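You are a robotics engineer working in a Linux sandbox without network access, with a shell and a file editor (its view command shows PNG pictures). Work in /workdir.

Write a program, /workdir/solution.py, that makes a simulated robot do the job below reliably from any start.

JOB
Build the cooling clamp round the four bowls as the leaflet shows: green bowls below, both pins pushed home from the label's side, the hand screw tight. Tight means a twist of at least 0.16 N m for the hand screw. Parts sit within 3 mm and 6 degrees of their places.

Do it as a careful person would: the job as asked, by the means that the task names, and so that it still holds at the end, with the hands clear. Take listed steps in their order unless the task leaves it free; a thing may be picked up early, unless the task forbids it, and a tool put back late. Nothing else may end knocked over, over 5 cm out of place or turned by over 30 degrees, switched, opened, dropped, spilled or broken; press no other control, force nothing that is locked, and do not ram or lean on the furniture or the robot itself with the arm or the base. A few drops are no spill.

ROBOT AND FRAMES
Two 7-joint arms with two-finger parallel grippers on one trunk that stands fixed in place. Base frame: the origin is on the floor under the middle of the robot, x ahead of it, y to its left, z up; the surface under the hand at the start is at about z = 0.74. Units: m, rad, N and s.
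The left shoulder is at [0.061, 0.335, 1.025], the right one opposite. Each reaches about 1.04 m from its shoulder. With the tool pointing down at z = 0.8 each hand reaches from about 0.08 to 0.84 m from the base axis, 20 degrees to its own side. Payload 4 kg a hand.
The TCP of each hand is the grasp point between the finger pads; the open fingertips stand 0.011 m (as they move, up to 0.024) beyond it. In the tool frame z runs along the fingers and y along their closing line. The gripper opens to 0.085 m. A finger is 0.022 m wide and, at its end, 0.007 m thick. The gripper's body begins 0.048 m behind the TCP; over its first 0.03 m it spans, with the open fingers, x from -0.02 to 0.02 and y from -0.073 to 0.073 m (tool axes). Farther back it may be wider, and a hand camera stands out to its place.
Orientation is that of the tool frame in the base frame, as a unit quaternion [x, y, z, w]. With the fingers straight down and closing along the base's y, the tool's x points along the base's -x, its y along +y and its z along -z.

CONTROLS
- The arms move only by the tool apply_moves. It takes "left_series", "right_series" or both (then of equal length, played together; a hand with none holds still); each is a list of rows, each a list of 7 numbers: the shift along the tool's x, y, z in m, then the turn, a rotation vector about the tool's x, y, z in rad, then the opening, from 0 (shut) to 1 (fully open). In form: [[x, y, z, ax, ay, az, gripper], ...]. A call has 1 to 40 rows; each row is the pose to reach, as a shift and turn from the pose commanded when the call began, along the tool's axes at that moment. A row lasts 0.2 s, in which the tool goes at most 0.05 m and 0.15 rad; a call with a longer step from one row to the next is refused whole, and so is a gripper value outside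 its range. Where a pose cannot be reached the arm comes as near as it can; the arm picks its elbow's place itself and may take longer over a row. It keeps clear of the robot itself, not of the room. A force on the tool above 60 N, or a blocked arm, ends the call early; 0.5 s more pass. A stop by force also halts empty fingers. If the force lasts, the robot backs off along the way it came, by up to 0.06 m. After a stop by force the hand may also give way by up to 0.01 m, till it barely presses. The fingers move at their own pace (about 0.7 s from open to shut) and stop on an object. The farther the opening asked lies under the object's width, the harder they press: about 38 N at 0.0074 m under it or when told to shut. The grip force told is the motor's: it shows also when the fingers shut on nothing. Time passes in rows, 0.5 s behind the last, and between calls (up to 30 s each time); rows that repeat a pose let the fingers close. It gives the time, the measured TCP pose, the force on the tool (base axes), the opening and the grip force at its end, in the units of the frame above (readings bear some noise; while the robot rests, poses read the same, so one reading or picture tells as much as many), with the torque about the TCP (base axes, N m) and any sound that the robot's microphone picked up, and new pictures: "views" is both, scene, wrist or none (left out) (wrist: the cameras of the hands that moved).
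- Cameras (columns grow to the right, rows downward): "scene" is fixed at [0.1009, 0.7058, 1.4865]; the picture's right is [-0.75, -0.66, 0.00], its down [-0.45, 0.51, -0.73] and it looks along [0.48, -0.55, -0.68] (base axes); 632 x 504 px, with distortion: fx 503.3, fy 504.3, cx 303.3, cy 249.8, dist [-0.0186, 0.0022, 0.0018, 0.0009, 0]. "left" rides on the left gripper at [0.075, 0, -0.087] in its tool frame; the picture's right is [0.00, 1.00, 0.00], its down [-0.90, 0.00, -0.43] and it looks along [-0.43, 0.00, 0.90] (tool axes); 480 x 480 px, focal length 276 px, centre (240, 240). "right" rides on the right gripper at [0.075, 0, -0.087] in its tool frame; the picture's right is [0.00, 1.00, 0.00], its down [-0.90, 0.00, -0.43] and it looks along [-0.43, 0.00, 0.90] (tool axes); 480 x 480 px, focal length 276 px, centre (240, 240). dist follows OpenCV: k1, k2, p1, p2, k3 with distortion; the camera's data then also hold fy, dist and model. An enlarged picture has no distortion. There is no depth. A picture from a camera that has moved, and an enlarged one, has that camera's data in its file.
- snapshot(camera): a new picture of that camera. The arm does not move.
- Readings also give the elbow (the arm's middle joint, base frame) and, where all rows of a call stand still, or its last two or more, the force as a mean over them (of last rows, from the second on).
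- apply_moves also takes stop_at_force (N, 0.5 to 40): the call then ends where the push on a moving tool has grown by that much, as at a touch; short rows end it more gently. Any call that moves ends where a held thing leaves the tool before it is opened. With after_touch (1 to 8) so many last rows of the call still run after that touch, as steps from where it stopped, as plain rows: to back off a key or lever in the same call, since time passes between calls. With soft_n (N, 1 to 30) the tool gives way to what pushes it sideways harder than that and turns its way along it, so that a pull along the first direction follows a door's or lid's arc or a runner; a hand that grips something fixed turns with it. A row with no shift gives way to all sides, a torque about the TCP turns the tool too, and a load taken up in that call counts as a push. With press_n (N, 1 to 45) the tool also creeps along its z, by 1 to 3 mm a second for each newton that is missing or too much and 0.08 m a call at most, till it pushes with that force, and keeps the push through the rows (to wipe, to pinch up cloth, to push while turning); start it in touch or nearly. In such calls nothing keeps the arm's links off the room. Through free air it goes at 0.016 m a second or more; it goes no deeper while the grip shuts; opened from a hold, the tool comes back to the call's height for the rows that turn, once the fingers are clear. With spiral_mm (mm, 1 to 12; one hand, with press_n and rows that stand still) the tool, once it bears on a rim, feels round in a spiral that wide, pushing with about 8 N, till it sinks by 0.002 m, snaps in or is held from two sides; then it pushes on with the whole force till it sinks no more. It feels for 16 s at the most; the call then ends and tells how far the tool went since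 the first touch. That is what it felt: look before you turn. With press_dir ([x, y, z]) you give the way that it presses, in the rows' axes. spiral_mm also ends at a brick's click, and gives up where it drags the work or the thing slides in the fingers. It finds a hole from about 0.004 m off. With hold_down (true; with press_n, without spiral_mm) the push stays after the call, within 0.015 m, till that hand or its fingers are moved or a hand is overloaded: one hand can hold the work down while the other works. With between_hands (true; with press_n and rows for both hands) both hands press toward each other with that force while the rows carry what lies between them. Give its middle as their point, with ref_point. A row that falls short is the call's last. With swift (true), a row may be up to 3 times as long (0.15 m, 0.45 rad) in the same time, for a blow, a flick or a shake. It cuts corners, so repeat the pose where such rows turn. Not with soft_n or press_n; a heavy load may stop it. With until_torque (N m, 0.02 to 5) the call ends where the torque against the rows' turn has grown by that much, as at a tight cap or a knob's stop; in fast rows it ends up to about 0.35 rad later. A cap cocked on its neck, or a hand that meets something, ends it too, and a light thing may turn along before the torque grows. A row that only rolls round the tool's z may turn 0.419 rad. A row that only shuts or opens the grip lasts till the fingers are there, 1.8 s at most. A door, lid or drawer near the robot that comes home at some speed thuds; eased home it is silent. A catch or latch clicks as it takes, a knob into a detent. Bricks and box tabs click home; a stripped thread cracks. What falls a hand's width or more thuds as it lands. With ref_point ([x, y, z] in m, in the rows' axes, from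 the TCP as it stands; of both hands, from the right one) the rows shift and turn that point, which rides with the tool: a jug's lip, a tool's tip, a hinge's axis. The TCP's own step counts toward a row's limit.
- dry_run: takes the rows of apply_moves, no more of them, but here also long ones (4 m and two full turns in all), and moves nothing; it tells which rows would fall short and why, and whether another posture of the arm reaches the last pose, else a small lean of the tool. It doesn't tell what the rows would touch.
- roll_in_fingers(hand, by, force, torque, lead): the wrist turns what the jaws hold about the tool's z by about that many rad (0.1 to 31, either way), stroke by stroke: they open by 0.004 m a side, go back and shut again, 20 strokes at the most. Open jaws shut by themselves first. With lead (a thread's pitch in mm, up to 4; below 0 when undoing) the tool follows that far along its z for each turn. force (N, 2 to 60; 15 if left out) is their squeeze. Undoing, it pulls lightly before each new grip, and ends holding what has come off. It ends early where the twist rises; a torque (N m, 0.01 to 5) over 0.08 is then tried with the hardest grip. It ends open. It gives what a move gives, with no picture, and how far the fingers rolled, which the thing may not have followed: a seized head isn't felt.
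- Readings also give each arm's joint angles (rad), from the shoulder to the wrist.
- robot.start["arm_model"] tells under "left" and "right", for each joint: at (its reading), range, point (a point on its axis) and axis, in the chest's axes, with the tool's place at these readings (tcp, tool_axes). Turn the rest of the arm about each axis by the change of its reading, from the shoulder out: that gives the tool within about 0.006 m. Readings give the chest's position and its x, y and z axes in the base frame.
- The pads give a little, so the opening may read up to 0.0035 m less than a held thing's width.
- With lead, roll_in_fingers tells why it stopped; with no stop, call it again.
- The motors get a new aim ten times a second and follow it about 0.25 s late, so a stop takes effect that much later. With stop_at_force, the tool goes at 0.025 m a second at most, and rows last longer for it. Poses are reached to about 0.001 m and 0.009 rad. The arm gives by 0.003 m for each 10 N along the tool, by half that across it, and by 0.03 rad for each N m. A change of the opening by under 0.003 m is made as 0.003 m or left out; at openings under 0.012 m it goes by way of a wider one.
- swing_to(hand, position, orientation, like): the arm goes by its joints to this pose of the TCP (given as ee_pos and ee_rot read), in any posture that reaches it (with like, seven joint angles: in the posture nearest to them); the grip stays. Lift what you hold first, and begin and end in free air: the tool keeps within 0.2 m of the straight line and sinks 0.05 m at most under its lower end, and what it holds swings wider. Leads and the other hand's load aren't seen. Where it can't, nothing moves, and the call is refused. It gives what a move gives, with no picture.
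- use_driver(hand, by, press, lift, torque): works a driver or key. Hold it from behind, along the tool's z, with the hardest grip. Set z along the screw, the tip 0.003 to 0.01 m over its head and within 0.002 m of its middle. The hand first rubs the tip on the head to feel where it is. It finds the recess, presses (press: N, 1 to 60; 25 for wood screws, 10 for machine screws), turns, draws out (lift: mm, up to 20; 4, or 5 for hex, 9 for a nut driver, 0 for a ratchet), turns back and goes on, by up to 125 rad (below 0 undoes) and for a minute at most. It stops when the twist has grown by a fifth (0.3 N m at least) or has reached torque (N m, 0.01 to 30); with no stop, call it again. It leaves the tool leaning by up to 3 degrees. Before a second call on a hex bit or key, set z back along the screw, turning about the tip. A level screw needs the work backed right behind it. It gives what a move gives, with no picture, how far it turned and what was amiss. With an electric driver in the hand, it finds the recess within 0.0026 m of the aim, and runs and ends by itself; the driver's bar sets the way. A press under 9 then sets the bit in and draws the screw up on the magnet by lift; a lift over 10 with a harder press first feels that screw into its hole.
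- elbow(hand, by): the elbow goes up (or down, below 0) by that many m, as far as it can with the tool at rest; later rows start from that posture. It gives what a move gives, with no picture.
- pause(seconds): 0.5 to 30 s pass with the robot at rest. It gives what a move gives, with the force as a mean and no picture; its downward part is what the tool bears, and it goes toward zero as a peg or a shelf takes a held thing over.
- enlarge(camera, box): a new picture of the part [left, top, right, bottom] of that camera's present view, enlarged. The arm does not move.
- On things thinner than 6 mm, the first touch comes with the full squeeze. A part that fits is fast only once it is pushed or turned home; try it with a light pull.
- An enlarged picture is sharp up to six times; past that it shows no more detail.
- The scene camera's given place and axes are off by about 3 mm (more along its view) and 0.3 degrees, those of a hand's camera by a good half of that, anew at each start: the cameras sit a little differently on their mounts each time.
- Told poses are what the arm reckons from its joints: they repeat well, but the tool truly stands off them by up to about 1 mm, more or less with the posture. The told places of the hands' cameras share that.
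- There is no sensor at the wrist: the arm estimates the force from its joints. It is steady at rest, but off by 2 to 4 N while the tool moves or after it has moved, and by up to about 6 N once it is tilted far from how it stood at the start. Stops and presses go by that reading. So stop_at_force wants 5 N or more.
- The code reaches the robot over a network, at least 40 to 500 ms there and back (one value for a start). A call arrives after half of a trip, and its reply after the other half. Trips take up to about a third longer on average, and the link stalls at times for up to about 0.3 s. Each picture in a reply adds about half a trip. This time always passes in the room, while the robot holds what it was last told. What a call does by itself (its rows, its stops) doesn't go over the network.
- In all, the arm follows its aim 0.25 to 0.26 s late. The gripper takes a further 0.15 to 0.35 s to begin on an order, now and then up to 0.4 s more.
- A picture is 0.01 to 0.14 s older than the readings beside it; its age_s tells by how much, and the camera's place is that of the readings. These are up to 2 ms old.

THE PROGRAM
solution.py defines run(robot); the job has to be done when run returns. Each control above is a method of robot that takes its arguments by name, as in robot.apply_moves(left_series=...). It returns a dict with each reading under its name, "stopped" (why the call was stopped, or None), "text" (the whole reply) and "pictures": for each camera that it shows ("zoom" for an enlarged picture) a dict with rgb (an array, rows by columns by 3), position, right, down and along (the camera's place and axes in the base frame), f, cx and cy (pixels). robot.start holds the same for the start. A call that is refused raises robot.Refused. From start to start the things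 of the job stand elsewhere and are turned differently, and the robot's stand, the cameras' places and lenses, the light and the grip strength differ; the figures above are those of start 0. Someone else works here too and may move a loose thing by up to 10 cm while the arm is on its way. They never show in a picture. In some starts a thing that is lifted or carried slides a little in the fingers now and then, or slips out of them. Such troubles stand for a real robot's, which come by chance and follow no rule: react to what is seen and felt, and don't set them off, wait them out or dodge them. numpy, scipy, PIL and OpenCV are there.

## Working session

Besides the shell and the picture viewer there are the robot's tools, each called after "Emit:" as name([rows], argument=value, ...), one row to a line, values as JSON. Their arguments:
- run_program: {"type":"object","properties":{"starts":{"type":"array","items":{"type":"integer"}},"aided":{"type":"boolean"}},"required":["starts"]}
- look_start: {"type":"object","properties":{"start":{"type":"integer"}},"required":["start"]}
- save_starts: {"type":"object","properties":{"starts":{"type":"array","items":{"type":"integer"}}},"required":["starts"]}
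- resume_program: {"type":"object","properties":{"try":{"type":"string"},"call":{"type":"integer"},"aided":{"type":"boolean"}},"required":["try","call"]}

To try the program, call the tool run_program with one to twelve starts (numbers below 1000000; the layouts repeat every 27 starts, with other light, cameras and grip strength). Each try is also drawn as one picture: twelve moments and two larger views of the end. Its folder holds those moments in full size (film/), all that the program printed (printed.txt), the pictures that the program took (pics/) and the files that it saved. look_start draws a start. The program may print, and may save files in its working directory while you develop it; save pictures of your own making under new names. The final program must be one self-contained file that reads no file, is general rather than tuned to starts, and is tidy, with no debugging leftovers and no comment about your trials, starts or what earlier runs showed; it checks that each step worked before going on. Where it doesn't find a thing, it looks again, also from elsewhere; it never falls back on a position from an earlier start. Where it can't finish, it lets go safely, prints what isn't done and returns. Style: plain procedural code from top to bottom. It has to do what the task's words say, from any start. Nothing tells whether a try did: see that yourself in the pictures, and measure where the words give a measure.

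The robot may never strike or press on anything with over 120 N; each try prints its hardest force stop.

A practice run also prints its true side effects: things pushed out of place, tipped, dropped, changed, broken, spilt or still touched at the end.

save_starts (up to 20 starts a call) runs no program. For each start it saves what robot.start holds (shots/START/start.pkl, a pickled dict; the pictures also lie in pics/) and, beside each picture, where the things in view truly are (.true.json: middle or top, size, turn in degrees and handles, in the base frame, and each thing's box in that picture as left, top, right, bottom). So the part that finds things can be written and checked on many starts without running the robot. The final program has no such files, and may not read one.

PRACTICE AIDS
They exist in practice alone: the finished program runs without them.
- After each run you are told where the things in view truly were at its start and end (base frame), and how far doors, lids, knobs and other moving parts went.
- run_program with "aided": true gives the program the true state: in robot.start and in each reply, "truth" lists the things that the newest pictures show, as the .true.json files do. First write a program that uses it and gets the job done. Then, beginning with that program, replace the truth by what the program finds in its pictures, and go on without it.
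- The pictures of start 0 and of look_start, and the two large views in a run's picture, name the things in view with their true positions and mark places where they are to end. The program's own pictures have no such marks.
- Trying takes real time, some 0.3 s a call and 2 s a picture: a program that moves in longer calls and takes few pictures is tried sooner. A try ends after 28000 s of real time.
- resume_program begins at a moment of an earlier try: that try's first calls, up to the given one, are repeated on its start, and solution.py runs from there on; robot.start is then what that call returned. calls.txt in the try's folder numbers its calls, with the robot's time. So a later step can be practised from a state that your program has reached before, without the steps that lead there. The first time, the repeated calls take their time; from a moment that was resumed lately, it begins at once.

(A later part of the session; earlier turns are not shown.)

```bash
cd /workdir; cat dev/src/e_stock.py
```

```text
# ---------------------------------------------------------------- keeping track of the loose parts
# A thing is a part that is not built in: its kind, its pose and the outline by which it is known.

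COUNT = {"rod": 4, "green bowl": 2, "gold bowl": 2, "former": 1, "yoke": 1, "pin": 2, "screw": 1}
GOOD_FIT = 0.7

# How the small parts lie on flat ground: the height of their origin (m) and the lean of their axis (degrees).
LYING = {"rod": (0.005, 90), "pin": (0.0065, 85.6), "screw": (0.022, 63)}


def thing_at(kind, pose):
    return {"kind": kind, "outline": LOOKS[kind][0], "pose": pose}


def spun(heights, axes, first, last, step):
    """Poses at these heights over the board, turned to a range of yaws."""
    return [frame((state["board"] + height) * Z, turn(Z, yaw) @ axes)
            for height in heights for yaw in range(first, last, step)]


def resting_ways(kind):
    """How a part may be at rest: (outline, poses), first as it is laid out and then as it may have fallen."""
    upright, outline = np.eye(3), LOOKS[kind][0]
    if kind == "rod":
        standing = spun([0], upright, 0, 1, 1)
        return [(standing_rod_outline, standing), (outline, standing + spun([0.01], turn(Y, -90), 0, 180, 4))]
    if kind == "former":
        return [(outline, spun([0.056], upright, 0, 1, 1)), (outline, spun([0.07, 0.085, 0.1], upright, 0, 1, 1))]
    if kind == "yoke":
        return [(outline, spun([0.014], upright, -90, 90, 3)),
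                (outline, spun([0.04, 0.07, 0.1, 0.13], upright, -90, 90, 5))]
    if kind == "pin":
        return [(outline, spun([0.014], turn(Y, -90), -24, 25, 12)),
                (outline, spun([0.01, 0.063], turn(Y, -88), 0, 360, 8))]
    if kind == "screw":
        return [(outline, spun([0.046], upright, 0, 60, 15)),
                (fallen_screw_outline, spun([0.022, 0.075], turn(Y, -63), 0, 360, 12))]
    leaning = [pose for height, lean in ((0.032, 16), (0.05, 20), (0.065, 35), (0.085, 25), (0.11, 25))
               for pose in spun([height], turn(Y, lean), 0, 360, 45)]
    return [(outline, spun([0.0325], upright, 0, 1, 1)), (outline, leaning)]


def loose_ways(thing, eye, reach, rough):
    """The ways in which a thing may be off its supposed pose, as judged from this eye."""
    kind, pose = thing["kind"], thing["pose"]
    depth, lean = (1.5 * reach, 7) if "bowl" in kind else (0.7 * reach, 1.5)
    if thing.get("lies flat"):
        depth, lean = 0.0005, 0.3
    elif rough:
        depth, lean = 0.012, 10
    axis = pose[:3, 2]
    if abs(axis[2]) < 0.7:
        turns = [6 * Z, lean * unit(np.cross(axis, Z))]
    else:
        turns = [lean * X, lean * Y] + {"yoke": [3 * axis], "screw": [10 * axis]}.get(kind, [])
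    ways = freedoms([reach * X, reach * Y, depth * unit(pose[:3, 3] - eye)], turns)
    ways[:, :3] += np.cross(ways[:, 3:], pose[:3, 3] - middle_of(kind, pose)) * (kind in ("rod", "pin"))
    return ways


def missing(kind):
    placed = sum(name == kind for name, _ in state["built"])
    return COUNT[kind] - placed - sum(thing["kind"] == kind for thing in state["things"])


def forget(thing):
    state["things"] = [t for t in state["things"] if t is not thing]


def is_new(thing):
    """Whether a find is something else than the leaflet, the label or one of the parts that are known to be there."""
    kind = thing["kind"]
    middle, (near, over) = middle_of(kind, thing["pose"]), (0.03, 0.0022) if "bowl" in kind else (0.01, 0.02)
    loose = [middle - middle_of(kind, t["pose"]) for t in state["things"] if t["kind"] == kind and t is not thing]
    built = [middle - middle_of(kind, state["base"] @ place) for name, place in state["built"] if name == kind]
    leaflet = np.vstack(state["surroundings"][1:])
    return not (any(flat(gap) < near for gap in loose) or any(flat(gap) < 0.01 and gap[2] < over for gap in built)
                or np.all(((middle > leaflet.min(0) - 0.007) & (middle < leaflet.max(0)))[:2])
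                or kind == "rod" and flat(middle - carry(state["base"], LABEL)) < 0.012)


def in_sight(view, thing):
    """The share of a thing's outline that the view can show."""
    pose = thing["pose"]
    points = carry(pose, thing["outline"](carry(np.linalg.inv(pose), view["eye"]))[:, :3])
    return visible(view, points, project(view, points)).mean()


def in_tenon(pin):
    """Whether a pin at this pose has its tip well inside one of the tenons."""
    tip = carry(np.linalg.inv(state["base"]) @ pin, -0.05 * Z)
    return -0.005 < tip[0] < 0.05 and np.hypot(abs(tip[1]) - 0.102, tip[2] - 0.1) < 0.007


def ground_under(points):
    """The height of the plate, the board or the table under each of the points."""
    heights = np.full(len(points), state["board"] - 0.012)
    for solid in (state["surroundings"][0], solids_of("base", state["base"])[0]):
        faces = faces_of(solid)
        over = np.all((points * [1, 1, 0] + solid[:, 2].mean() * Z) @ faces[:, :3].T + faces[:, 3] < -0.002, axis=1)
        heights[over] = solid[:, 2].max()
    return heights


def sunk(kind, pose):
    """How far a part at this pose would reach into the ground."""
    points = np.vstack(solids_of(kind, pose))
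    return max(0, np.max(ground_under(points) - points[:, 2]) - 0.0015)


def guesses(thing, eye, rough):
    """The poses from which to fit a thing.

    A knob's lobes may point elsewhere, a pin may stand out of its tenon, and a fallen part may be propped up.
    """
    kind, pose = thing["kind"], thing["pose"]
    if thing["outline"] is screw_outline:
        return [pose @ frame(0 * Z, turn(Z, angle)) for angle in (0, 20, -20)]
    if kind == "pin" and in_tenon(pose):
        return [pose @ frame(out * Z) for out in np.arange(0, 0.035, 0.008)]
    if rough > 1 and kind in LYING and abs(pose[2, 2]) < 0.85 and not thing.get("lies flat"):
        spot = carry(pose, 0.0375 * Z if kind == "rod" else LOOKS[kind][1])
        sight, across = (eye - spot) / (eye - spot)[2], unit(np.cross(Z, pose[:3, 2]))
        rises = ground_under(spot[None])[0] - spot[2] + np.array([0.007, 0.019, 0.031])
        centred = frame(-spot) @ pose
        return [pose] + [frame(spot + rise * sight, turn(Z, yaw) @ turn(across, lean - tilt(pose))) @ centred
                         for yaw in (0, 7, -7) for rise in rises for lean in (90, 70, 110, 50, 130)]
    return [pose]


def measure(views, thing, reach, needed=GOOD_FIT, rough=0):
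    """Fits a thing to the views and takes its pose from them. Gives how well it fits, or 0 if it is not there.

    With `rough` 1 its height and lean are hardly known, and with 2 the fit starts from many of them.
    """
    views, kind = [behind_obstacles(view, thing) for view in views], thing["kind"]
    best, rough = 0.0, rough * (kind != "pin" or not in_tenon(thing["pose"]))
    for pose in guesses(thing, views[0]["eye"], rough):
        if best < 0.9:
            for _ in range(2 if rough else 1):
                ways = loose_ways({**thing, "pose": pose}, views[-1]["eye"], reach, rough)
                pose, support = fit_part(views, kind, pose, ways, thing["outline"])
            merit = support - 20 * sunk(kind, pose) if rough else support
            if (support > needed and merit > best and in_sight(views[-1], {**thing, "pose": pose}) > 0.35
                    and has_body(views[-1], kind, pose)):
                best, thing["pose"] = merit, pose
    return best


def look_at(hand, thing, margin=0.012):
    return look(hand, solids_of(thing["kind"], thing["pose"]), margin)


def go_to_see(hand, thing, distance, slants, yaws=range(-135, 136, 30), spins=(0,), last_eye=None):
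    """Takes the camera to a place from which little of a thing is hidden, other than the last eye's.

    The line of sight has one of the slants and yaws, and the hand is turned about it by one of the spins.
    """
    camera, middle = state["camera"][hand], middle_of(thing["kind"], thing["pose"])
    neighbour = solids_of_hand(other(hand)) if state["load"][other(hand)] else []
    options = []
    for slant, yaw in itertools.product(slants, yaws):
        sight, axes = -turn(Z, yaw) @ turn(Y, -slant) @ Z, tool_axes(yaw, slant - 12)
        eye = middle - distance * sight
        preview = {"eye": eye, "axes": camera["axes"] @ axes.T, "f": camera["f"] / 3, "centre": camera["centre"] / 3,
                   "cover": np.zeros((160, 160), np.float32)}
        cost = 6 * (1 - in_sight(behind(behind_obstacles(preview, thing), neighbour), thing))
        if last_eye is not None:
            cost += 15 * max(0, 0.45 - np.linalg.norm(sight - unit(middle - last_eye)))
        for spin in spins:
            pose = frame(eye, turn(sight, spin) @ axes) @ frame(-camera["eye"])
            turning = abs(lean_and_yaw(hand, pose)[1] - lean_and_yaw(hand, tool_pose(hand))[1])
            options.append((cost + turning / 90 + max(0, 140 - tilt(pose)) / 10, hand, pose))
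    state["opening"][hand] = 1.0
    travel(hand, best_option(options, 0.085, obstacles() + neighbour)[1])


def lookalikes(thing, eye):
    """Poses that one view cannot tell from the thing's, each with whether the thing lies flat in it."""
    kind, pose = thing["kind"], thing["pose"]
    middle, axis = middle_of(kind, pose), pose[:3, 2]
    if "bowl" in kind:
        sight = pose[:3, 3] - eye
        radius = 0.0656 * unit(sight - (sight @ axis) * axis)
        mirrored = frame(eye, turn(unit(unit(sight + radius) + unit(sight - radius)), 180)) @ frame(-eye) @ pose
        return [(pose, False), (mirrored, False), (frame(pose[:3, 3]), False)]
    if kind not in LYING or abs(axis[2]) > 0.85:
        return [(pose, False)]
    height, lean = LYING[kind]
    lying = frame(0 * Z, turn(Z, bearing(axis)) @ turn(Y, lean))
    lying[:3, 3] = middle - middle_of(kind, lying)
    sight = (middle - eye) / (middle - eye)[2]
    ground = ground_under((middle + (state["board"] - middle[2]) * sight)[None])[0]
    return [(frame((ground + height - lying[2, 3]) * sight) @ lying, True), (pose, False)]


def survey(hand, thing):
    """Measures a thing that may lie anyhow, from two sides. Tells whether it is there."""
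    views = []
    for hand in (hand, hand, other(hand), other(hand)):
        if len(views) < 2:
            with contextlib.suppress(RuntimeError):
                go_to_see(hand, thing, 0.26, (0, 15, 28), last_eye=views[0]["eye"] if views else None)
                views.append(look_at(hand, thing, 0.03))
                if len(views) == 1 and not measure(views, thing, 0.005, GOOD_FIT - 0.12, rough=2):
                    return False
    fits = []
    for pose, lies_flat in lookalikes(thing, views[0]["eye"]) if len(views) == 2 else ():
        thing.update({"pose": pose, "lies flat": lies_flat})
        if merit := measure(views, thing, 0.004, GOOD_FIT - 0.04, rough=2):
            pose = raised(thing["pose"], sunk(thing["kind"], thing["pose"]))
            fits.append((merit + 0.08 * lies_flat, {**thing, "pose": pose}))
    thing.update(max(fits, key=lambda fit: fit[0], default=(0, {}))[1])
    return bool(fits)


def take_stock(hand, kinds, fallen=False):
    """Forgets the things that have left their places in the hand's view, and looks there for missing ones."""
    view, kinds, news = look(hand), list(kinds), []
    for thing in list(state["things"]):
        pose = thing["pose"]
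        if in_sight(behind_obstacles(view, thing), thing) > 0.8:
            if measure([view], thing, 0.003):
                thing["pose"] = pose
            elif not measure([look_at(hand, thing)], thing, 0.004):
                forget(thing)
                kinds.append(thing["kind"])
    for kind in (kind for kind in COUNT if kind in kinds):
        rough = fallen or "bowl" in kind
        for outline, rests in resting_ways(kind)[:1 + rough]:
            for score, pose in scan(behind_obstacles(view), kind, outline, rests) if missing(kind) else ():
                thing = {"kind": kind, "outline": outline, "pose": pose}
                if (missing(kind) and score > 0.4
                        and measure([view], thing, 0.004, GOOD_FIT - 0.12, rough) and is_new(thing)
                        and measure([look_at(hand, thing)], thing, 0.003, rough=2 * rough) and is_new(thing)):
                    state["things"].append(thing)
                    news.append(thing)
    return view, news


def lookouts():
    """Hands and poses from which the cameras, between them, see the whole work area."""
    middle = np.array([0.55, 0.08, state["board"] + 0.3])
    if state["base"] is not None:
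        middle[:2] = state["base"][:2, 3] + 0.01 * state["whim"] * state["dice"].uniform(-1, 1, 2)
    stands = [("right", 0.05, -0.27), ("left", 0.02, 0.0), ("left", 0.05, 0.34), ("left", 0.05, 0.47),
              ("right", 0.05, -0.41), ("right", 0.02, -0.17), ("left", 0.02, 0.2), ("right", 0.02, -0.02),
              ("right", -0.1, -0.28), ("right", -0.1, -0.08), ("left", -0.1, 0.1), ("left", -0.1, 0.38),
              ("right", 0.14, -0.12), ("left", 0.14, 0.14)]
    return [(hand, within_reach(hand, frame(middle + (x, y, 0), tool_axes(90 * SIDE[hand])))) for hand, x, y in stands]


def go_to_lookout(hand, pose):
    park(other(hand), pose)
    state["opening"][hand] = 1.0
    travel(hand, pose)


def search(kind, place):
    """A loose part of this kind: one that was just lost if it turns up, else the nearest to the base, or None.

    A lost part is also looked for at its place, as it may have fallen into it.
    """
    lost, place = state["lost"].pop(kind, None), state["base"] @ place
    known = [thing["pose"][:3, 3] for thing in state["things"] if thing["kind"] == kind]
    spot = lost if lost is not None else min(known, key=lambda p: flat(p - state["base"][:3, 3]), default=place[:3, 3])
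    stands = sorted(lookouts(), key=lambda s: flat((s[1][:3, 3] - spot) * [0.5, 1, 0] - 0.03 * SIDE[s[0]] * Y))
    for number, (hand, pose) in enumerate(stands):
        go_to_lookout(hand, pose)
        view, news = take_stock(hand, [kind], fallen=True)
        if lost is not None and missing(kind) and number in ((0, 4) if flat(lost - place[:3, 3]) < 0.06 else (4,)):
            news.append(thing_at(kind, place))
            state["things"].append(news[-1])
        found = []
        for thing in news:
            if not (survey(hand, thing) and is_new(thing)):
                forget(thing)
            elif thing["kind"] == kind:
                found.append(thing)
        if found:
            return found[0]
        if lost is None or number > 3 or not missing(kind):
            things = [thing for thing in state["things"] if thing["kind"] == kind and in_sight(view, thing) > 0.7]
            for thing in sorted(things, key=lambda t: flat(t["pose"][:3, 3] - state["base"][:3, 3])):
                if news:
                    go_to_lookout(hand, pose)
                if measure([look_at(hand, thing)], thing, 0.004):
                    return thing
    return None


# ---------------------------------------------------------------- keeping track of the base

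def fit_base(view, pose, reach):
    blocking = solids_of("base", pose)[1:5] + [solid for kind, place in state["built"]
                                               for solid in solids_of(kind, pose @ place)]
    ways = freedoms([reach * X, reach * Y, 0.3 * reach * Z], [400 * reach * Z])
    return fit_part([behind(view, blocking)], "base", pose, ways)


def find_base(view):
    """Looks for the base anywhere in the view. Tells whether it is there."""
    for _, pose in scan(view, "base", base_outline, spun([0.01], np.eye(3), -45, 46, 3))[:3]:
        pose, support = fit_base(view, pose, 0.005)
        if support > GOOD_FIT and in_sight(view, thing_at("base", pose)) > 0.5:
            state["base"] = pose
            return True
    return False


def search_base():
    stands = lookouts()
    for hand, pose in stands[1:2] + stands[5:] + stands[:5]:
        if not state["load"][hand]:
            go_to_lookout(hand, pose)
            if find_base(look(hand)):
                return
    raise RuntimeError("the base cannot be found")


def update_base(view):
    """Takes the base's pose from the view, and tells whether that shows it about where it was."""
    for reach, needed in ((0.004, GOOD_FIT - 0.1), (0.012, GOOD_FIT)):
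        pose, support = fit_base(view, state["base"], reach)
        if support > needed:
            state["base"] = pose
            return True
    return False
```

```bash
cd /workdir; cat dev/src/f_steps.py
```

```text
# ---------------------------------------------------------------- picking parts up

# For each kind of part: the opening with which to come, and the least and most gap while it is held.
GAPS = {"rod": (0.026, 0.007, 0.013), "green bowl": (0.0255, 0.003, 0.016), "gold bowl": (0.0255, 0.003, 0.016),
        "former": (0.06, 0.031, 0.04), "yoke": (0.054, 0.028, 0.036), "pin": (0.027, 0.0095, 0.016),
        "screw": (0.06, 0.031, 0.043)}


def levelled(pose):
    """The pose without its turn about its own axis."""
    lean = np.cross(Z, pose[:3, 2])
    return frame(pose[:3, 3], turn(lean / (np.linalg.norm(lean) + 1e-9), tilt(pose)))


def lengthwise(pose):
    """A frame on a lying part with x toward its tip and y level."""
    across = unit(np.cross(Z, -pose[:3, 2]))
    return frame(pose[:3, 3], np.array([-pose[:3, 2], across, np.cross(-pose[:3, 2], across)]).T)


def end_for_end(rod):
    return rod @ frame(0.075 * Z, turn(X, 180))


def pinch(tip, yaw, pitch, gap, roll=0.0):
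    """The tool's pose that has the middle of its fingertips at this point once they have closed to the gap."""
    return frame(tip, turn(X, roll) @ tool_axes(yaw, pitch)) @ frame(-fingertip(gap) * Z)


def holds_of(thing, hand):
    """The ways for a hand to take hold of a thing so that it can build it in: (cost, tool pose)."""
    kind, pose, side = thing["kind"], thing["pose"], SIDE[hand]
    if kind == "rod" and abs(pose[2, 2]) > 0.8:
        top = carry(pose if pose[2, 2] > 0 else end_for_end(pose), 0.068 * Z)
        return [(abs(yaw) / 40, frame(top, tool_axes(yaw, 20))) for yaw in range(-90, 91, 15)]
    if kind == "rod":
        return [(cost + 40 * (pose[2, 3] - end[2, 3]).clip(0), lengthwise(end) @ pinch(tip, yaw, pitch, 0.01))
                for end in (pose @ frame(0.075 * Z), end_for_end(pose) @ frame(0.075 * Z))
                for cost, tip, yaw, pitch in ((0, (0.0165, 0, 0.0041), 180, -50), (1, (0.018, 0, 0.0027), 180, -40),
                                              (2, (0.019, 0, 0.001), 0, 30), (2, (0.019, 0, 0.001), 180, -30))]
    if kind == "pin":
        return [(cost, lengthwise(pose) @ pinch((x, 0, z), 0, pitch, 0.013))
                for cost, x, z, pitch in ((0, -0.0115, -0.0062, 25), (1, -0.0125, -0.0042, 8), (2, -0.0075, -0.002, 22))]
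    if kind == "screw" and tilt(pose) > 35:
        return [(0, lengthwise(pose) @ pinch((0.013, 0, -0.005), yaw, pitch, 0.038))
                for yaw, pitch in ((0, 58), (180, -58))]
    if kind == "screw":
        poses = [pose @ frame(0.007 * Z, tool_axes(yaw, 15)) @ frame(-0.002 * X) for yaw in range(0, 360, 60)]
        return [(abs(lean_and_yaw(hand, hold)[1]) / 60, hold) for hold in poses]
    if kind == "yoke":
        return [(abs(pitch + 25) / 10, pose @ pinch(-0.0075 * Z, yaw, pitch, 0.032))
                for yaw in (90, -90) for pitch in (-25, -35)]
    if kind == "former":
        return [(abs(yaw) / 60, levelled(pose) @ frame(-0.002 * Z, tool_axes(yaw, 12))) for yaw in range(-120, 121, 15)]
    rims = [frame(0.062 * heading(angle) + 0.0005 * Z, tool_axes(angle - 90 * side, 0, -48 * side))
            for angle in range(0, 360, 10)]
    return [(abs(wrapped(bearing(rim[:3, 3]) - 180)) / 120, levelled(pose) @ rim @ frame(-0.0015 * Z)) for rim in rims]


def makeshift_holds_of(thing, hand):
    """Ways to take hold of a small part that are only good for moving it into the open."""
    kind, pose = thing["kind"], thing["pose"]
    if kind not in ("rod", "pin", "screw") or abs(pose[2, 2]) > 0.85:
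        return []
    spots = {"rod": (-0.005, -0.02, -0.0375, -0.055, -0.07), "pin": (-0.017, -0.009), "screw": (0, 0.007)}[kind]
    return [(abs(pitch) / 30 + abs(roll) / 10, lengthwise(pose) @ pinch((x, 0, z), yaw, pitch, GAPS[kind][1], roll))
            for x, yaw, roll in itertools.product(spots, (0, 180), (-30, -15, 0, 15, 30))
            for z, pitch in ((-0.003, 0), (-0.001, 20), (-0.001, -20))]


def builders(kind):
    """The hands that may build a part in. The left one is needed behind the yoke while a pin goes in."""
    return ["right"] if kind == "pin" else HANDS


def plan_grasp(thing):
    """Gives the hand, its pose, and the function that lists the holds among which that pose is."""
    kind, pose = thing["kind"], thing["pose"]
    left_of_base = pose[1, 3] - state["base"][1, 3]
    nearer = "left" if left_of_base > (-0.06 if kind == "yoke" or "bowl" in kind else 0.06) else "right"
    solids = obstacles(thing) + [s for s in state["holders"] if flat(s.mean(0) - middle_of(kind, pose)) > 0.008]
    for holds, hands in ((holds_of, builders(kind)), (makeshift_holds_of, HANDS)):
        options = [(cost + 3 * (hand != nearer), hand, hold) for hand in hands for cost, hold in holds(thing, hand)]
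        with contextlib.suppress(RuntimeError):
            return *best_option(options, GAPS[kind][0], solids, 0.04), holds
    raise RuntimeError(f"no hand gets at the {kind}")


def gripping(hand, kind):
    return GAPS[kind][1] < finger_gap(hand) < GAPS[kind][2]


def held_pose(hand):
    return tool_pose(hand) @ state["load"][hand]["pose"]


def held_solids(hand):
    return solids_of(state["load"][hand]["kind"], held_pose(hand))


def check_load(hand):
    load = state["load"][hand]
    if load and finger_gap(hand) < 0.002:
        state["lost"][load["kind"]] = middle_of(load["kind"], held_pose(hand))
        state["load"][hand] = None
        raise RuntimeError(f"the {load['kind']} has slipped out of the fingers")


def centred_between_pads(kind, in_hand):
    """Closing fingers bring a part's axis into their middle plane."""
    axis = in_hand[:3, 1 if kind == "yoke" else 2]
    swing = np.cross(axis, unit(axis * [1, 0, 1]))
    return frame(in_hand[:3, 3] * [1, 0, 1], Rotation.from_rotvec(swing).as_matrix() @ in_hand[:3, :3])


def fetch(thing):
    """Looks at a thing from close by and takes hold of it. Gives the hand that holds it."""
    kind = thing["kind"]
    hand, grasp, holds = plan_grasp(thing)
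    state["opening"][hand] = GAPS[kind][0] / 0.085
    aside = 0.045 * np.sign(grasp[2, 1] + 0.2 * (grasp[:3, 1] @ (tool_pose(hand) - grasp)[:3, 3]))
    views = []
    for offset in ((-0.03, aside, -0.09), (-0.03, 0, -0.06)):
        travel(hand, with_room(hand, within_reach(hand, raised(grasp @ frame(offset), 0.015))))
        views.append(look_at(hand, thing, 0.015))
    if not (measure(views[1:], thing, 0.005, GOOD_FIT - 0.2) and measure(views, thing, 0.003, GOOD_FIT - 0.17)):
        raise RuntimeError(f"the {kind} is no longer where it was")
    grasp = min((hold for _, hold in holds(thing, hand)), key=lambda hold: np.linalg.norm(hold - grasp), default=None)
    if grasp is None or not is_at(hand, grasp, 0.2, 40):
        raise RuntimeError(f"the {kind} does not lie as it did")

    glide(hand, grasp @ frame(-0.04 * Z), step=0.02)
    settle(hand, grasp @ frame(-0.032 * Z))
    glide(hand, grasp, step=0.004, stop_at_force=10)
    arrived = is_at(hand, grasp, 0.005, 3)
    if arrived:
        set_gap(hand, 0)
    if not arrived or not gripping(hand, kind):
        set_gap(hand, GAPS[kind][0])
        glide(hand, grasp @ frame(-0.05 * Z), step=0.015)
        raise RuntimeError(f"the fingers did not get hold of the {kind}")

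    in_hand = np.linalg.inv(tool_pose(hand)) @ thing["pose"]
    if kind == "rod" and np.linalg.norm(in_hand[:3, 3]) < np.linalg.norm(end_for_end(in_hand)[:3, 3]):
        in_hand = end_for_end(in_hand)
    if "bowl" not in kind:
        in_hand = centred_between_pads(kind, in_hand)
    forget(thing)
    state["load"][hand] = {"kind": kind, "pose": in_hand, "taken at": tool_pose(hand),
                           "tries left": 3 if holds is holds_of else 0}
    return hand


def lift(hand):
    glide(hand, raised(tool_pose(hand), 0.04), step=0.008)
    check_load(hand)


def lower(hand, goal, force=9):
    """Goes down to the goal gently. Gives how far above it the tool stopped."""
    glide(hand, goal, step=0.002, stop_at_force=force)
    check_load(hand)
    return tool_pose(hand)[2, 3] - goal[2, 3]


def relax(hand):
    """Gives way until the hand hardly presses on anything."""
    for _ in range(4):
        if np.linalg.norm(force_on(hand)) > 6:
            glide(hand, frame(0.0004 * force_on(hand)) @ tool_pose(hand), step=0.003)


def let_go(hand, retreat):
    """Opens the fingers a little and draws the hand back."""
    state["load"][hand] = None
    set_gap(hand, finger_gap(hand) + 0.014)
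    glide(hand, frame(retreat) @ tool_pose(hand), step=0.01)


def awkwardness(thing):
    """The cost of the easiest hold on a thing with which it can be built in."""
    return min([10] + [cost + strain(hand, hold) for hand in builders(thing["kind"])
                       for cost, hold in holds_of(thing, hand)])


def set_down(hand):
    """Sets the held part down where it has room and is easy to take again, the way up that it was before."""
    load, points = state["load"][hand], loaded_hand_points(hand)
    board = state["surroundings"][0].mean(0)
    spots = board + np.array(list(itertools.product(np.linspace(-0.1, 0.1, 5), np.linspace(-0.39, 0.39, 20), [0])))
    clutter = np.vstack(obstacles()[len(SURROUNDINGS):] + state["holders"] + [drum(0.07, 0, 0, state["base"][:3, 3])])
    room = np.linalg.norm(spots[:, None, :2] - clutter[:, :2], axis=2).min(1).clip(0, 0.09)
    costs = 2 * np.linalg.norm(spots - tool_pose(hand)[:3, 3], axis=1) + 60 * (0.09 - room)
    options = []
    for number, yaw in itertools.product(np.argsort(costs)[:40], range(0, 360, 30)):
        pose = frame(0 * Z, turn(Z, yaw) @ load["taken at"][:3, :3])
        pose[:2, 3] = (spots[number] - middle_of(load["kind"], pose @ load["pose"]))[:2]
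        pose[2, 3] = state["board"] - carry(pose, points)[:, 2].min()
        if strain(hand, pose) < 3:
            cost = costs[number] + abs(lean_and_yaw(hand, pose)[1]) / 90
            options.append((cost + awkwardness(thing_at(load["kind"], pose @ load["pose"])), hand, pose))
    pose = best_option(options, finger_gap(hand) + 0.014, obstacles() + state["holders"])[1]
    travel(hand, raised(pose, 0.025))
    lower(hand, raised(pose, -0.008), 6)
    state["lost"][load["kind"]] = middle_of(load["kind"], held_pose(hand))
    let_go(hand, 0.01 * Z - 0.04 * tool_pose(hand)[:3, 2])


# ---------------------------------------------------------------- seeing how a part sits in the fingers

# Ever larger slides between the pads. Each has a handicap, the drop (m) and the swing (degrees) from which
# the fit starts, and the shift and the swing that it may add.
SLIDES = [(0, 0, 0, 0.0012, 1), (0.06, 0, 0, 0.004, 4), (0.12, 0, 0, 0.009, 9)] + [
    (0.13, drop, swing, 0.0025, 4) for drop in np.arange(-0.01, 0.026, 0.005) for swing in range(-24, 25, 8)]


def look_at_load(hand):
    view = behind_obstacles(look(hand, held_solids(hand), 0.015))
    check_load(hand)
    return view


def look_past_load(hand):
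    return behind(look(hand), held_solids(hand))


def look_from_side(hand):
    """The other hand's view of the held part, shifted so that both cameras agree on where the base is."""
    helper, thing = other(hand), thing_at(state["load"][hand]["kind"], held_pose(hand))
    across_pads = tool_pose(hand)[:3, 1]
    yaws = [yaw for yaw in np.arange(-50, 51, 25) - 90 * SIDE[helper] if abs(heading(yaw) @ across_pads) > 0.7]
    go_to_see(helper, thing, 0.3, (45, 55), yaws, range(-90, 91, 45))
    seen, support = fit_base(behind(look(helper), solids_of_hand(hand)), state["base"], 0.004)
    view = look_at(helper, thing, 0.03)
    view["eye"] += (state["base"] - seen)[:3, 3] * (support > GOOD_FIT)
    return behind(behind_obstacles(view), solids_of_hand(hand))


def fit_load(hand, views, slides, needed):
    """Takes the held part's pose from the views, with as small a slide as will do. Tells whether it shows there."""
    load, tool, supposed = state["load"][hand], tool_pose(hand), held_pose(hand)
    kind, (x, y, z), pads = load["kind"], tool[:3, :3].T, carry(tool, 0.012 * Z)
    best = needed
    for handicap, drop, swung, shift, swing in slides:
        if best < 1 - handicap:
            pose = frame(pads + drop * (y[2] * y - Z), turn(y, swung)) @ frame(-pads) @ supposed
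            turns = {"screw": [15 * pose[:3, 2]], "yoke": [0.5 * Z], "former": [x], "pin": [Z], "rod": [0.5 * x]}
            ways = freedoms([shift * x, shift * z, (0.002 if "bowl" in kind else 0.0005) * y],
                            [swing * y] + turns.get(kind, [(1 + swing) * x, 3 * z]))
            ways[:, :3] += np.cross(ways[:, 3:], pose[:3, 3] - pads)
            pose, support = fit_part(views, kind, pose, ways)
            if support - handicap > best:
                best, load["pose"] = support - handicap, np.linalg.inv(tool) @ pose
    return best > needed


def measure_load(hand, doubt=False):
    """Finds how the part sits in the fingers now. A thin one that may have slid also needs a look from the side."""
    kind, views = state["load"][hand]["kind"], []
    if kind in ("rod", "pin"):
        if not doubt and fit_load(hand, [look_at_load(hand)], SLIDES[:1], 0.8):
            return
        glide(hand, raised(tool_pose(hand), 0.02 * (kind == "rod")), step=0.01)
        with contextlib.suppress(RuntimeError):
            views.append(look_from_side(hand))
    views.append(look_at_load(hand))
    if not fit_load(hand, views, SLIDES, 0.5):
        raise RuntimeError(f"it does not show how the {kind} sits in the fingers")
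    if len(views) > 1:
        fit_load(hand, views[1:], SLIDES[:1], 0.5)


# ---------------------------------------------------------------- bringing parts to their places
# A place is the pose that a part is to have in the base's frame.

def tool_for(hand, place):
    """The tool's pose that puts the held part at a place."""
    return state["base"] @ place @ np.linalg.inv(state["load"][hand]["pose"])


def aim_for(hand, place):
    """The tool's pose that puts a round held part at a place, turned about its axis as it is now."""
    offset = (state["base"] @ place)[:3, :3].T @ held_pose(hand)[:3, :3]
    spin = np.degrees(np.arctan2(offset[1, 0] - offset[0, 1], offset[0, 0] + offset[1, 1]))
    return tool_for(hand, place @ frame(0 * Z, turn(Z, spin)))


def hover(hand, place, height, yaw, spins=range(0, 360, 10), solids=None, doubt=False):
    """Brings the held part above its place, with the hand's yaw near the one asked, and measures part and base."""
    load = state["load"][hand]
    for _ in range(4):
        poses = [tool_for(hand, place @ frame(0 * Z, turn(Z, spin))) for spin in spins]
        options = [(min(abs(lean_and_yaw(hand, pose)[1] - yaw) / 25, 5) + 4 * abs(pose[2, 1]), hand, pose)
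                   for pose in poses]
        travel(hand, raised(best_option(options, finger_gap(hand) + 0.014, solids or obstacles())[1], height))
        view = look_past_load(hand)
        if update_base(view):
            supposed = np.vstack(solids_of(load["kind"], load["pose"]))
            measure_load(hand, doubt)
            if np.abs(np.vstack(solids_of(load["kind"], load["pose"])) - supposed).max() < 0.008:
< truncated lines 303-349 >
...and, place)
    settle(hand, raised(goal, above_rods - 0.025))
    if lower(hand, raised(goal, 0.02 if built_solids(["green bowl"]) else 0.003), 7) > 0.012:
        lift(hand)
        raise RuntimeError("something is in the bowl's way")
    let_go(hand, 0.035 * unit((tool_pose(hand) - state["base"])[:3, 3] * [1, 1, 0]) + 0.02 * Z)
    glide(hand, raised(tool_pose(hand), 0.025))


def stack_offset(view):
    """How far the view shows the top bowl's rim off the base's middle, or None if it does not show."""
    place = [place for kind, place in state["built"] if "bowl" in kind][-1]
    ways = freedoms([0.003 * X, 0.003 * Y, 0.002 * Z], [X, Y])
    rim, support = fit_part([behind(view, built_solids(["rod"]))], "gold bowl", state["base"] @ place, ways)
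    return (rim - state["base"])[:3, 3] * [1, 1, 0] if support > GOOD_FIT else None


def put_former(hand, place):
    """Presses the former into the bowls, and centres their stack by stirring it with the former.

    The former has some play in the bowls, so an inward spiral leaves the stack behind at the spiral's middle.
    """
    hover(hand, place, 0.05, 0)
    settle(hand, raised(aim_for(hand, place), 0.028))
    measure_load(hand)
    goal = aim_for(hand, place)
    settle(hand, raised(goal, 0.024))
    height = lower(hand, raised(goal, -0.01), 15) - 0.01
    settle(hand, raised(goal, 0.028))
    measure_load(hand)
    goal = raised(aim_for(hand, place), height)
    settle(hand, raised(goal, 0.005))
    radii = np.r_[np.linspace(0.003, 0.007, 6), np.linspace(0.007, 0.0025, 60), 0]
    spiral = [frame(radius * heading(30 * i) + 0.005 * Z) @ goal for i, radius in enumerate(radii)]
    for rows in (spiral[:34], spiral[34:]):
        glide(hand, *rows, step=0.005)
    settle(hand, raised(goal, 0.003))
    let_go(hand, 0.04 * Z)


def put_yoke(hand, place):
    hover(hand, frame(-0.045 * X) @ place, 0.045, 90 * SIDE[hand], spins=(0, 180))
    place = place @ frame(0 * Z, turn(Z, 180 * (held_pose(hand)[:3, 0] @ state["base"][:3, 0] < 0)))
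    thread_on(hand, place, 0.034, tool_for)


def back_up_yoke(place):
    """Presses the yoke down on its post with the left hand, and then sets the fingers against its far side.

    They stand astride the spot where the pin comes out.
    """
    fork = state["base"] @ frame((0.0275, *place[1:3, 3]), tool_axes(180, 0, 30)) @ frame(-0.003 * Z)
    on_top = frame(state["base"][:3, :3] @ (-0.0275, -0.5 * place[1, 3], 0.017)) @ fork
    behind_tip = frame(0.022 * state["base"][:3, 0]) @ fork
    state["opening"]["left"] = 0.013 / 0.085
    travel("left", raised(on_top, 0.02))
    lower("left", raised(on_top, -0.006), 8)
    glide("left", raised(on_top, 0.025), raised(behind_tip, 0.042), raised(behind_tip, 0.015), step=0.02)
    settle("left", behind_tip)
    settle("left", fork)
    if not is_at("left", fork, 0.003, 3):
        raise RuntimeError("the left hand does not get behind the yoke")


def leave_yoke():
    away = frame(0.024 * state["base"][:3, 0]) @ tool_pose("left")
    glide("left", away, raised(away, 0.05), step=0.012)
    park("left")


def squeeze(*stages):
    """Moves the hands toward each other along the pin. A stage is how far the right and the left hand go in it.

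    The arms give like springs, so to go a little farther than the parts allow is to push harder.
    """
    ends = np.cumsum([(0, 0), *stages], axis=0)
    path = np.vstack([np.linspace(a, b, 2 + int(np.abs(b - a).max() / 0.003))[1:] for a, b in zip(ends, ends[1:])])
    rows = {hand + "_series": rows_for(hand, [frame(-SIDE[hand] * way * state["base"][:3, 0]) @ tool_pose(hand)
                                              for way in [*ways, ways[-1]]])
            for hand, ways in zip(("right", "left"), path.T)}
    command("apply_moves", **rows)


def drive_pin(distance, give):
    """Pushes the pin in by the distance and then against its seat, and takes the load off again."""
    squeeze((0.008, 0.008), (distance, 0), (give - 0.008, give - 0.008))
    squeeze((-give, -give))


def start_pin(place):
    """Lines the held pin up and pushes it with little force, until its tip is seen to be in the tenon."""
    for attempt in range(4):
        settle("right", aim_for("right", frame((-0.052, 0, 0.001)) @ place))
        if attempt == 3 or not fit_load("right", [look_at_load("right")], SLIDES[:1], 0.6):
            raise RuntimeError("the pin does not go into the tenon")
        update_base(look_past_load("right"))
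        settle("right", aim_for("right", frame(-0.047 * X) @ place))
        if attempt:
            glide("right", aim_for("right", frame(-0.036 * X) @ place), step=0.003, stop_at_force=6)
            feel_for_hole("right", state["base"][:3, 0])
        squeeze((0.009, 0), (0.008, 0.008), (0.008, 0))
        squeeze((-0.006, -0.008))
        check_load("right")
        if update_base(look_past_load("right")):
            fit_load("right", [look_at_load("right")], SLIDES[:3], 0.6)
            if in_tenon(held_pose("right")):
                return
        glide("right", frame(-0.015 * state["base"][:3, 0]) @ tool_pose("right"), step=0.003)


def put_pin(hand, place):
    """Pushes the pin most of the way in by its head, and then home with the fingertips."""
    hover(hand, frame(-0.063 * X) @ place, 0.004, 0, spins=range(0, 360, 5), doubt=True)
    try:
        back_up_yoke(place)
        start_pin(place)
        drive_pin((aim_for(hand, place) - tool_pose(hand))[:3, 3] @ state["base"][:3, 0] - 0.012, 0.008)
        let_go(hand, 0.03 * Z)
        press_home(place)
    finally:
        leave_yoke()


def press_home(place):
    """Feels for the head of a pin that is in its tenon with the shut fingertips, and presses it home."""
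    ahead = state["base"][:3, 0]
    home = state["base"] @ pinch(place[:3, 3] + (-0.0285, 0, -0.004), 0, 15, 0)
    start = frame(-0.046 * ahead) @ home
    state["opening"]["right"] = 0.0
    glide("right", raised(start, 0.03), raised(start, 0.025), step=0.012)
    settle("right", start)
    glide("right", home, step=0.004, stop_at_force=6)
    drive_pin((home - tool_pose("right"))[:3, 3] @ ahead, 0.022)
    away = frame(-0.01 * ahead) @ tool_pose("right")
    glide("right", away, raised(away, 0.04), step=0.01)


def press_pin(place):
    park("left")
    travel("right", state["base"] @ frame(place[:3, 3] + (-0.08, 0, 0.05), tool_axes(0, 15)))
    try:
        back_up_yoke(place)
        press_home(place)
    finally:
        leave_yoke()


def put_screw(hand, place):
    hover(hand, place, 0.025, 0)
    thread_on(hand, place, 0.013, aim_for)


# ---------------------------------------------------------------- checking the work

# How far a part may be seen off its place: sideways (m), in height (m) and in lean (degrees).
# The former centres and levels the bowls later on.
TOLERANCE = {"rod": (0.0025, 0.004, 5), "green bowl": (0.007, 0.007, 9), "gold bowl": (0.007, 0.007, 9),
             "former": (0.002, 0.005, 4), "yoke": (0.003, 0.006, 3), "pin": (0.0022, 0.004, 5),
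             "screw": (0.003, 0.005, 6)}


def in_place(thing, place, slack=0.0):
    kind, pose = thing["kind"], np.linalg.inv(state["base"]) @ thing["pose"]
    miss = middle_of(kind, pose) - middle_of(kind, place)
    sideways, height, lean = TOLERANCE[kind]
    leans = tilt(np.linalg.inv(place) @ pose)
    if kind == "rod":
        leans = min(leans, 180 - leans)
    return flat(miss) < sideways + slack and abs(miss[2]) < height + slack and leans < lean


def inspect(hand, kind, place):
    """Looks at a part that has just been put at its place. Gives it as it is found there, and the view."""
    thing = thing_at(kind, state["base"] @ place)
    state["things"].append(thing)
    try:
        go_to_see(hand, thing, 0.22 if kind in ("yoke", "rod") else 0.18, (30,) if kind == "rod" else (0,))
        view = behind(look(hand), solids_of(kind, thing["pose"]))
        if not update_base(view) and not find_base(view):
            search_base()
    finally:
        forget(thing)
    thing["pose"] = state["base"] @ place
    view = look_at(hand, thing, 0.025 if kind in ("former", "pin") else 0.012)
    if not measure([view], thing, 0.004, GOOD_FIT - 0.1):
        state["lost"][kind] = thing["pose"][:3, 3]
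        raise RuntimeError(f"the {kind} does not show at its place")
    state["things"].append(thing)
    return thing, view


def stack_centred(view, slack):
    offset = stack_offset(view)
    return offset is not None and flat(offset) < 0.002 + slack


# ---------------------------------------------------------------- the steps of the leaflet

def build_in(kind, place, put):
    """Fetches a part and puts it in, again and again until a look shows it in its place. Tells whether it is."""
    hand, thing = builders(kind)[0], None
    for attempt in range(12):
        state["whim"], slack = 0.3 * attempt, min(0.0003 * attempt, 0.0008)
        try:
            if not state["load"][hand]:
                thing = thing or search(kind, place) or search(kind, place)
                if thing is None:
                    return False
                if kind != "former" and in_place(thing, place, slack):
                    break
                if kind == "pin" and in_tenon(thing["pose"]):
                    hand = "right"
                    press_pin(place)
                    forget(thing)
                else:
                    hand = fetch(thing)
                    lift(hand)
            load, thing = state["load"][hand], None
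            if load and load["tries left"] == 0:
                set_down(hand)
                continue
            if load:
                load["tries left"] -= 1
                put(hand, place)
            thing, view = inspect(hand, kind, place)
            if in_place(thing, place, slack) and (kind != "former" or stack_centred(view, slack)):
                break
            print(f"The {kind} is not quite in its place.")
        except RuntimeError as trouble:
            print(f"Trying again: {trouble}.")
            if thing:
                state["lost"][kind] = middle_of(kind, thing["pose"])
                forget(thing)
            thing = None
    else:
        return False
    forget(thing)
    state["built"].append((kind, place))
    state["whim"] = 0.0
    return True


def turn_knob(height):
    """Turns the hand screw in, with the TCP this high over the base. Gives the hand and whether it is tight."""
    grasps = [(0, hand, state["base"] @ frame(height * Z, tool_axes(90 * SIDE[hand]))) for hand in HANDS]
    hand, grasp = best_option(grasps, 0.06, [], 0.03)
    state["opening"][hand] = 0.06 / 0.085
    travel(hand, raised(grasp, 0.04))
    if not update_base(look(hand)):
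        raise RuntimeError("the base does not show under the hand screw")
    grasp[:2, 3] = state["base"][:2, 3]
    settle(hand, raised(grasp, 0.02))
    glide(hand, grasp, step=0.004, stop_at_force=10)
    settle(hand, grasp)
    for _ in range(8):
        stopped = command("roll_in_fingers", hand=hand, by=20, force=25, lead=1.5, torque=0.28)["stopped"]
        if stopped:
            break
    set_gap(hand, 0.062)
    glide(hand, raised(tool_pose(hand), 0.05), step=0.01)
    return hand, "torque asked for" in (stopped or "")


def tighten_screw():
    """Turns the knob until the twist is well over what counts as tight, and checks that the screw has gone down."""
    state["built"] = [(kind, place) for kind, place in state["built"] if kind != "screw"]
    place, top = frame(0.116 * Z), 0.125
    for attempt in range(4):
        state["whim"] = float(attempt)
        try:
            hand, tight = turn_knob(top + 0.007)
            screw = inspect(hand, "screw", place)[0]
            forget(screw)
            if tight and in_place(screw, place):
                return True
            top = np.clip((screw["pose"] - state["base"])[2, 3], 0.116, 0.125)
        except RuntimeError as trouble:
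            print(f"Trying again: {trouble}.")
    return False


STEPS = ([(f"rod {i + 1}", "rod", frame(SOCKETS[i]), put_rod) for i in range(4)]
         + [(f"bowl {i + 1}", "green bowl" if i < 2 else "gold bowl", frame((0.0328 + 0.0042 * i) * Z), put_bowl)
            for i in range(4)]
         + [("former", "former", frame(0.074 * Z), put_former), ("yoke", "yoke", frame(0.096 * Z), put_yoke)]
         + [(f"pin {i + 1}", "pin", frame(POSTS[i] + (-0.016, 0, 0.1), turn(Y, -90)), put_pin) for i in range(2)]
         + [("hand screw", "screw", frame(0.125 * Z), put_screw)])


def start_up(robot):
    """Calibrates the cameras, and finds the base and as many of the parts as show."""
    start = robot.start
    chest = frame(start["chest position"], np.transpose(start["chest axes"]))
    state.update(robot=robot, reading=dict(start), camera={}, base=None, things=[], built=[], holders=[], lost={},
                 surroundings=[], load=dict.fromkeys(HANDS), opening=dict.fromkeys(HANDS, 1.0), board=0.752, whim=0.0,
                 area=((0.3, 0.86), (-0.6, 0.75)), dice=np.random.default_rng(0),
                 posture={hand: start[hand + "_joint angles"] for hand in HANDS},
                 shoulder={hand: carry(chest, start["arm_model"][hand]["point"][1]) for hand in HANDS})
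    calibrated = {hand: calibrate_camera(hand, start["pictures"][hand]) for hand in HANDS}
    if not any(find_base(hand_view(hand, start["pictures"][hand])) for hand in HANDS):
        search_base()
    state["surroundings"] = [carry(state["base"], solid) for solid in SURROUNDINGS]
    state["area"] = state["base"][:2, 3:] + [(-0.22, 0.31), (-0.55, 0.58)]
    for number, (hand, pose) in enumerate(lookouts()):
        if number < 3 or number < 8 and any(map(missing, COUNT)):
            go_to_lookout(hand, pose)
            if not calibrated[hand]:
                calibrated[hand] = calibrate_camera(hand, command("snapshot", camera=hand)["pictures"][hand])
            take_stock(hand, COUNT)
    for thing in state["things"]:
        if thing["kind"] in HOLDERS:
            foot = middle_of(thing["kind"], thing["pose"]) * [1, 1, 0] + state["board"] * Z
            state["holders"].append(HOLDERS[thing["kind"]] + foot)


def run(robot):
    not_done = [name for name, *_ in STEPS] + ["tightening the hand screw"]
    try:
        start_up(robot)
        for _, kind, place, put in STEPS:
            if not build_in(kind, place, put):
                break
            not_done.pop(0)
        if len(not_done) == 1 and tighten_screw():
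            not_done.pop(0)
    except RuntimeError as trouble:
        print(f"Giving up: {trouble}.")
    for hand in sorted(HANDS, key=lambda hand: not state["load"][hand]):
        with contextlib.suppress(RuntimeError):
            if state["load"][hand]:
                set_down(hand)
        with contextlib.suppress(RuntimeError):
            park(hand)
    print("Not done: " + ", ".join(not_done) + "." if not_done else "The clamp is built and the hand screw is tight.")
```

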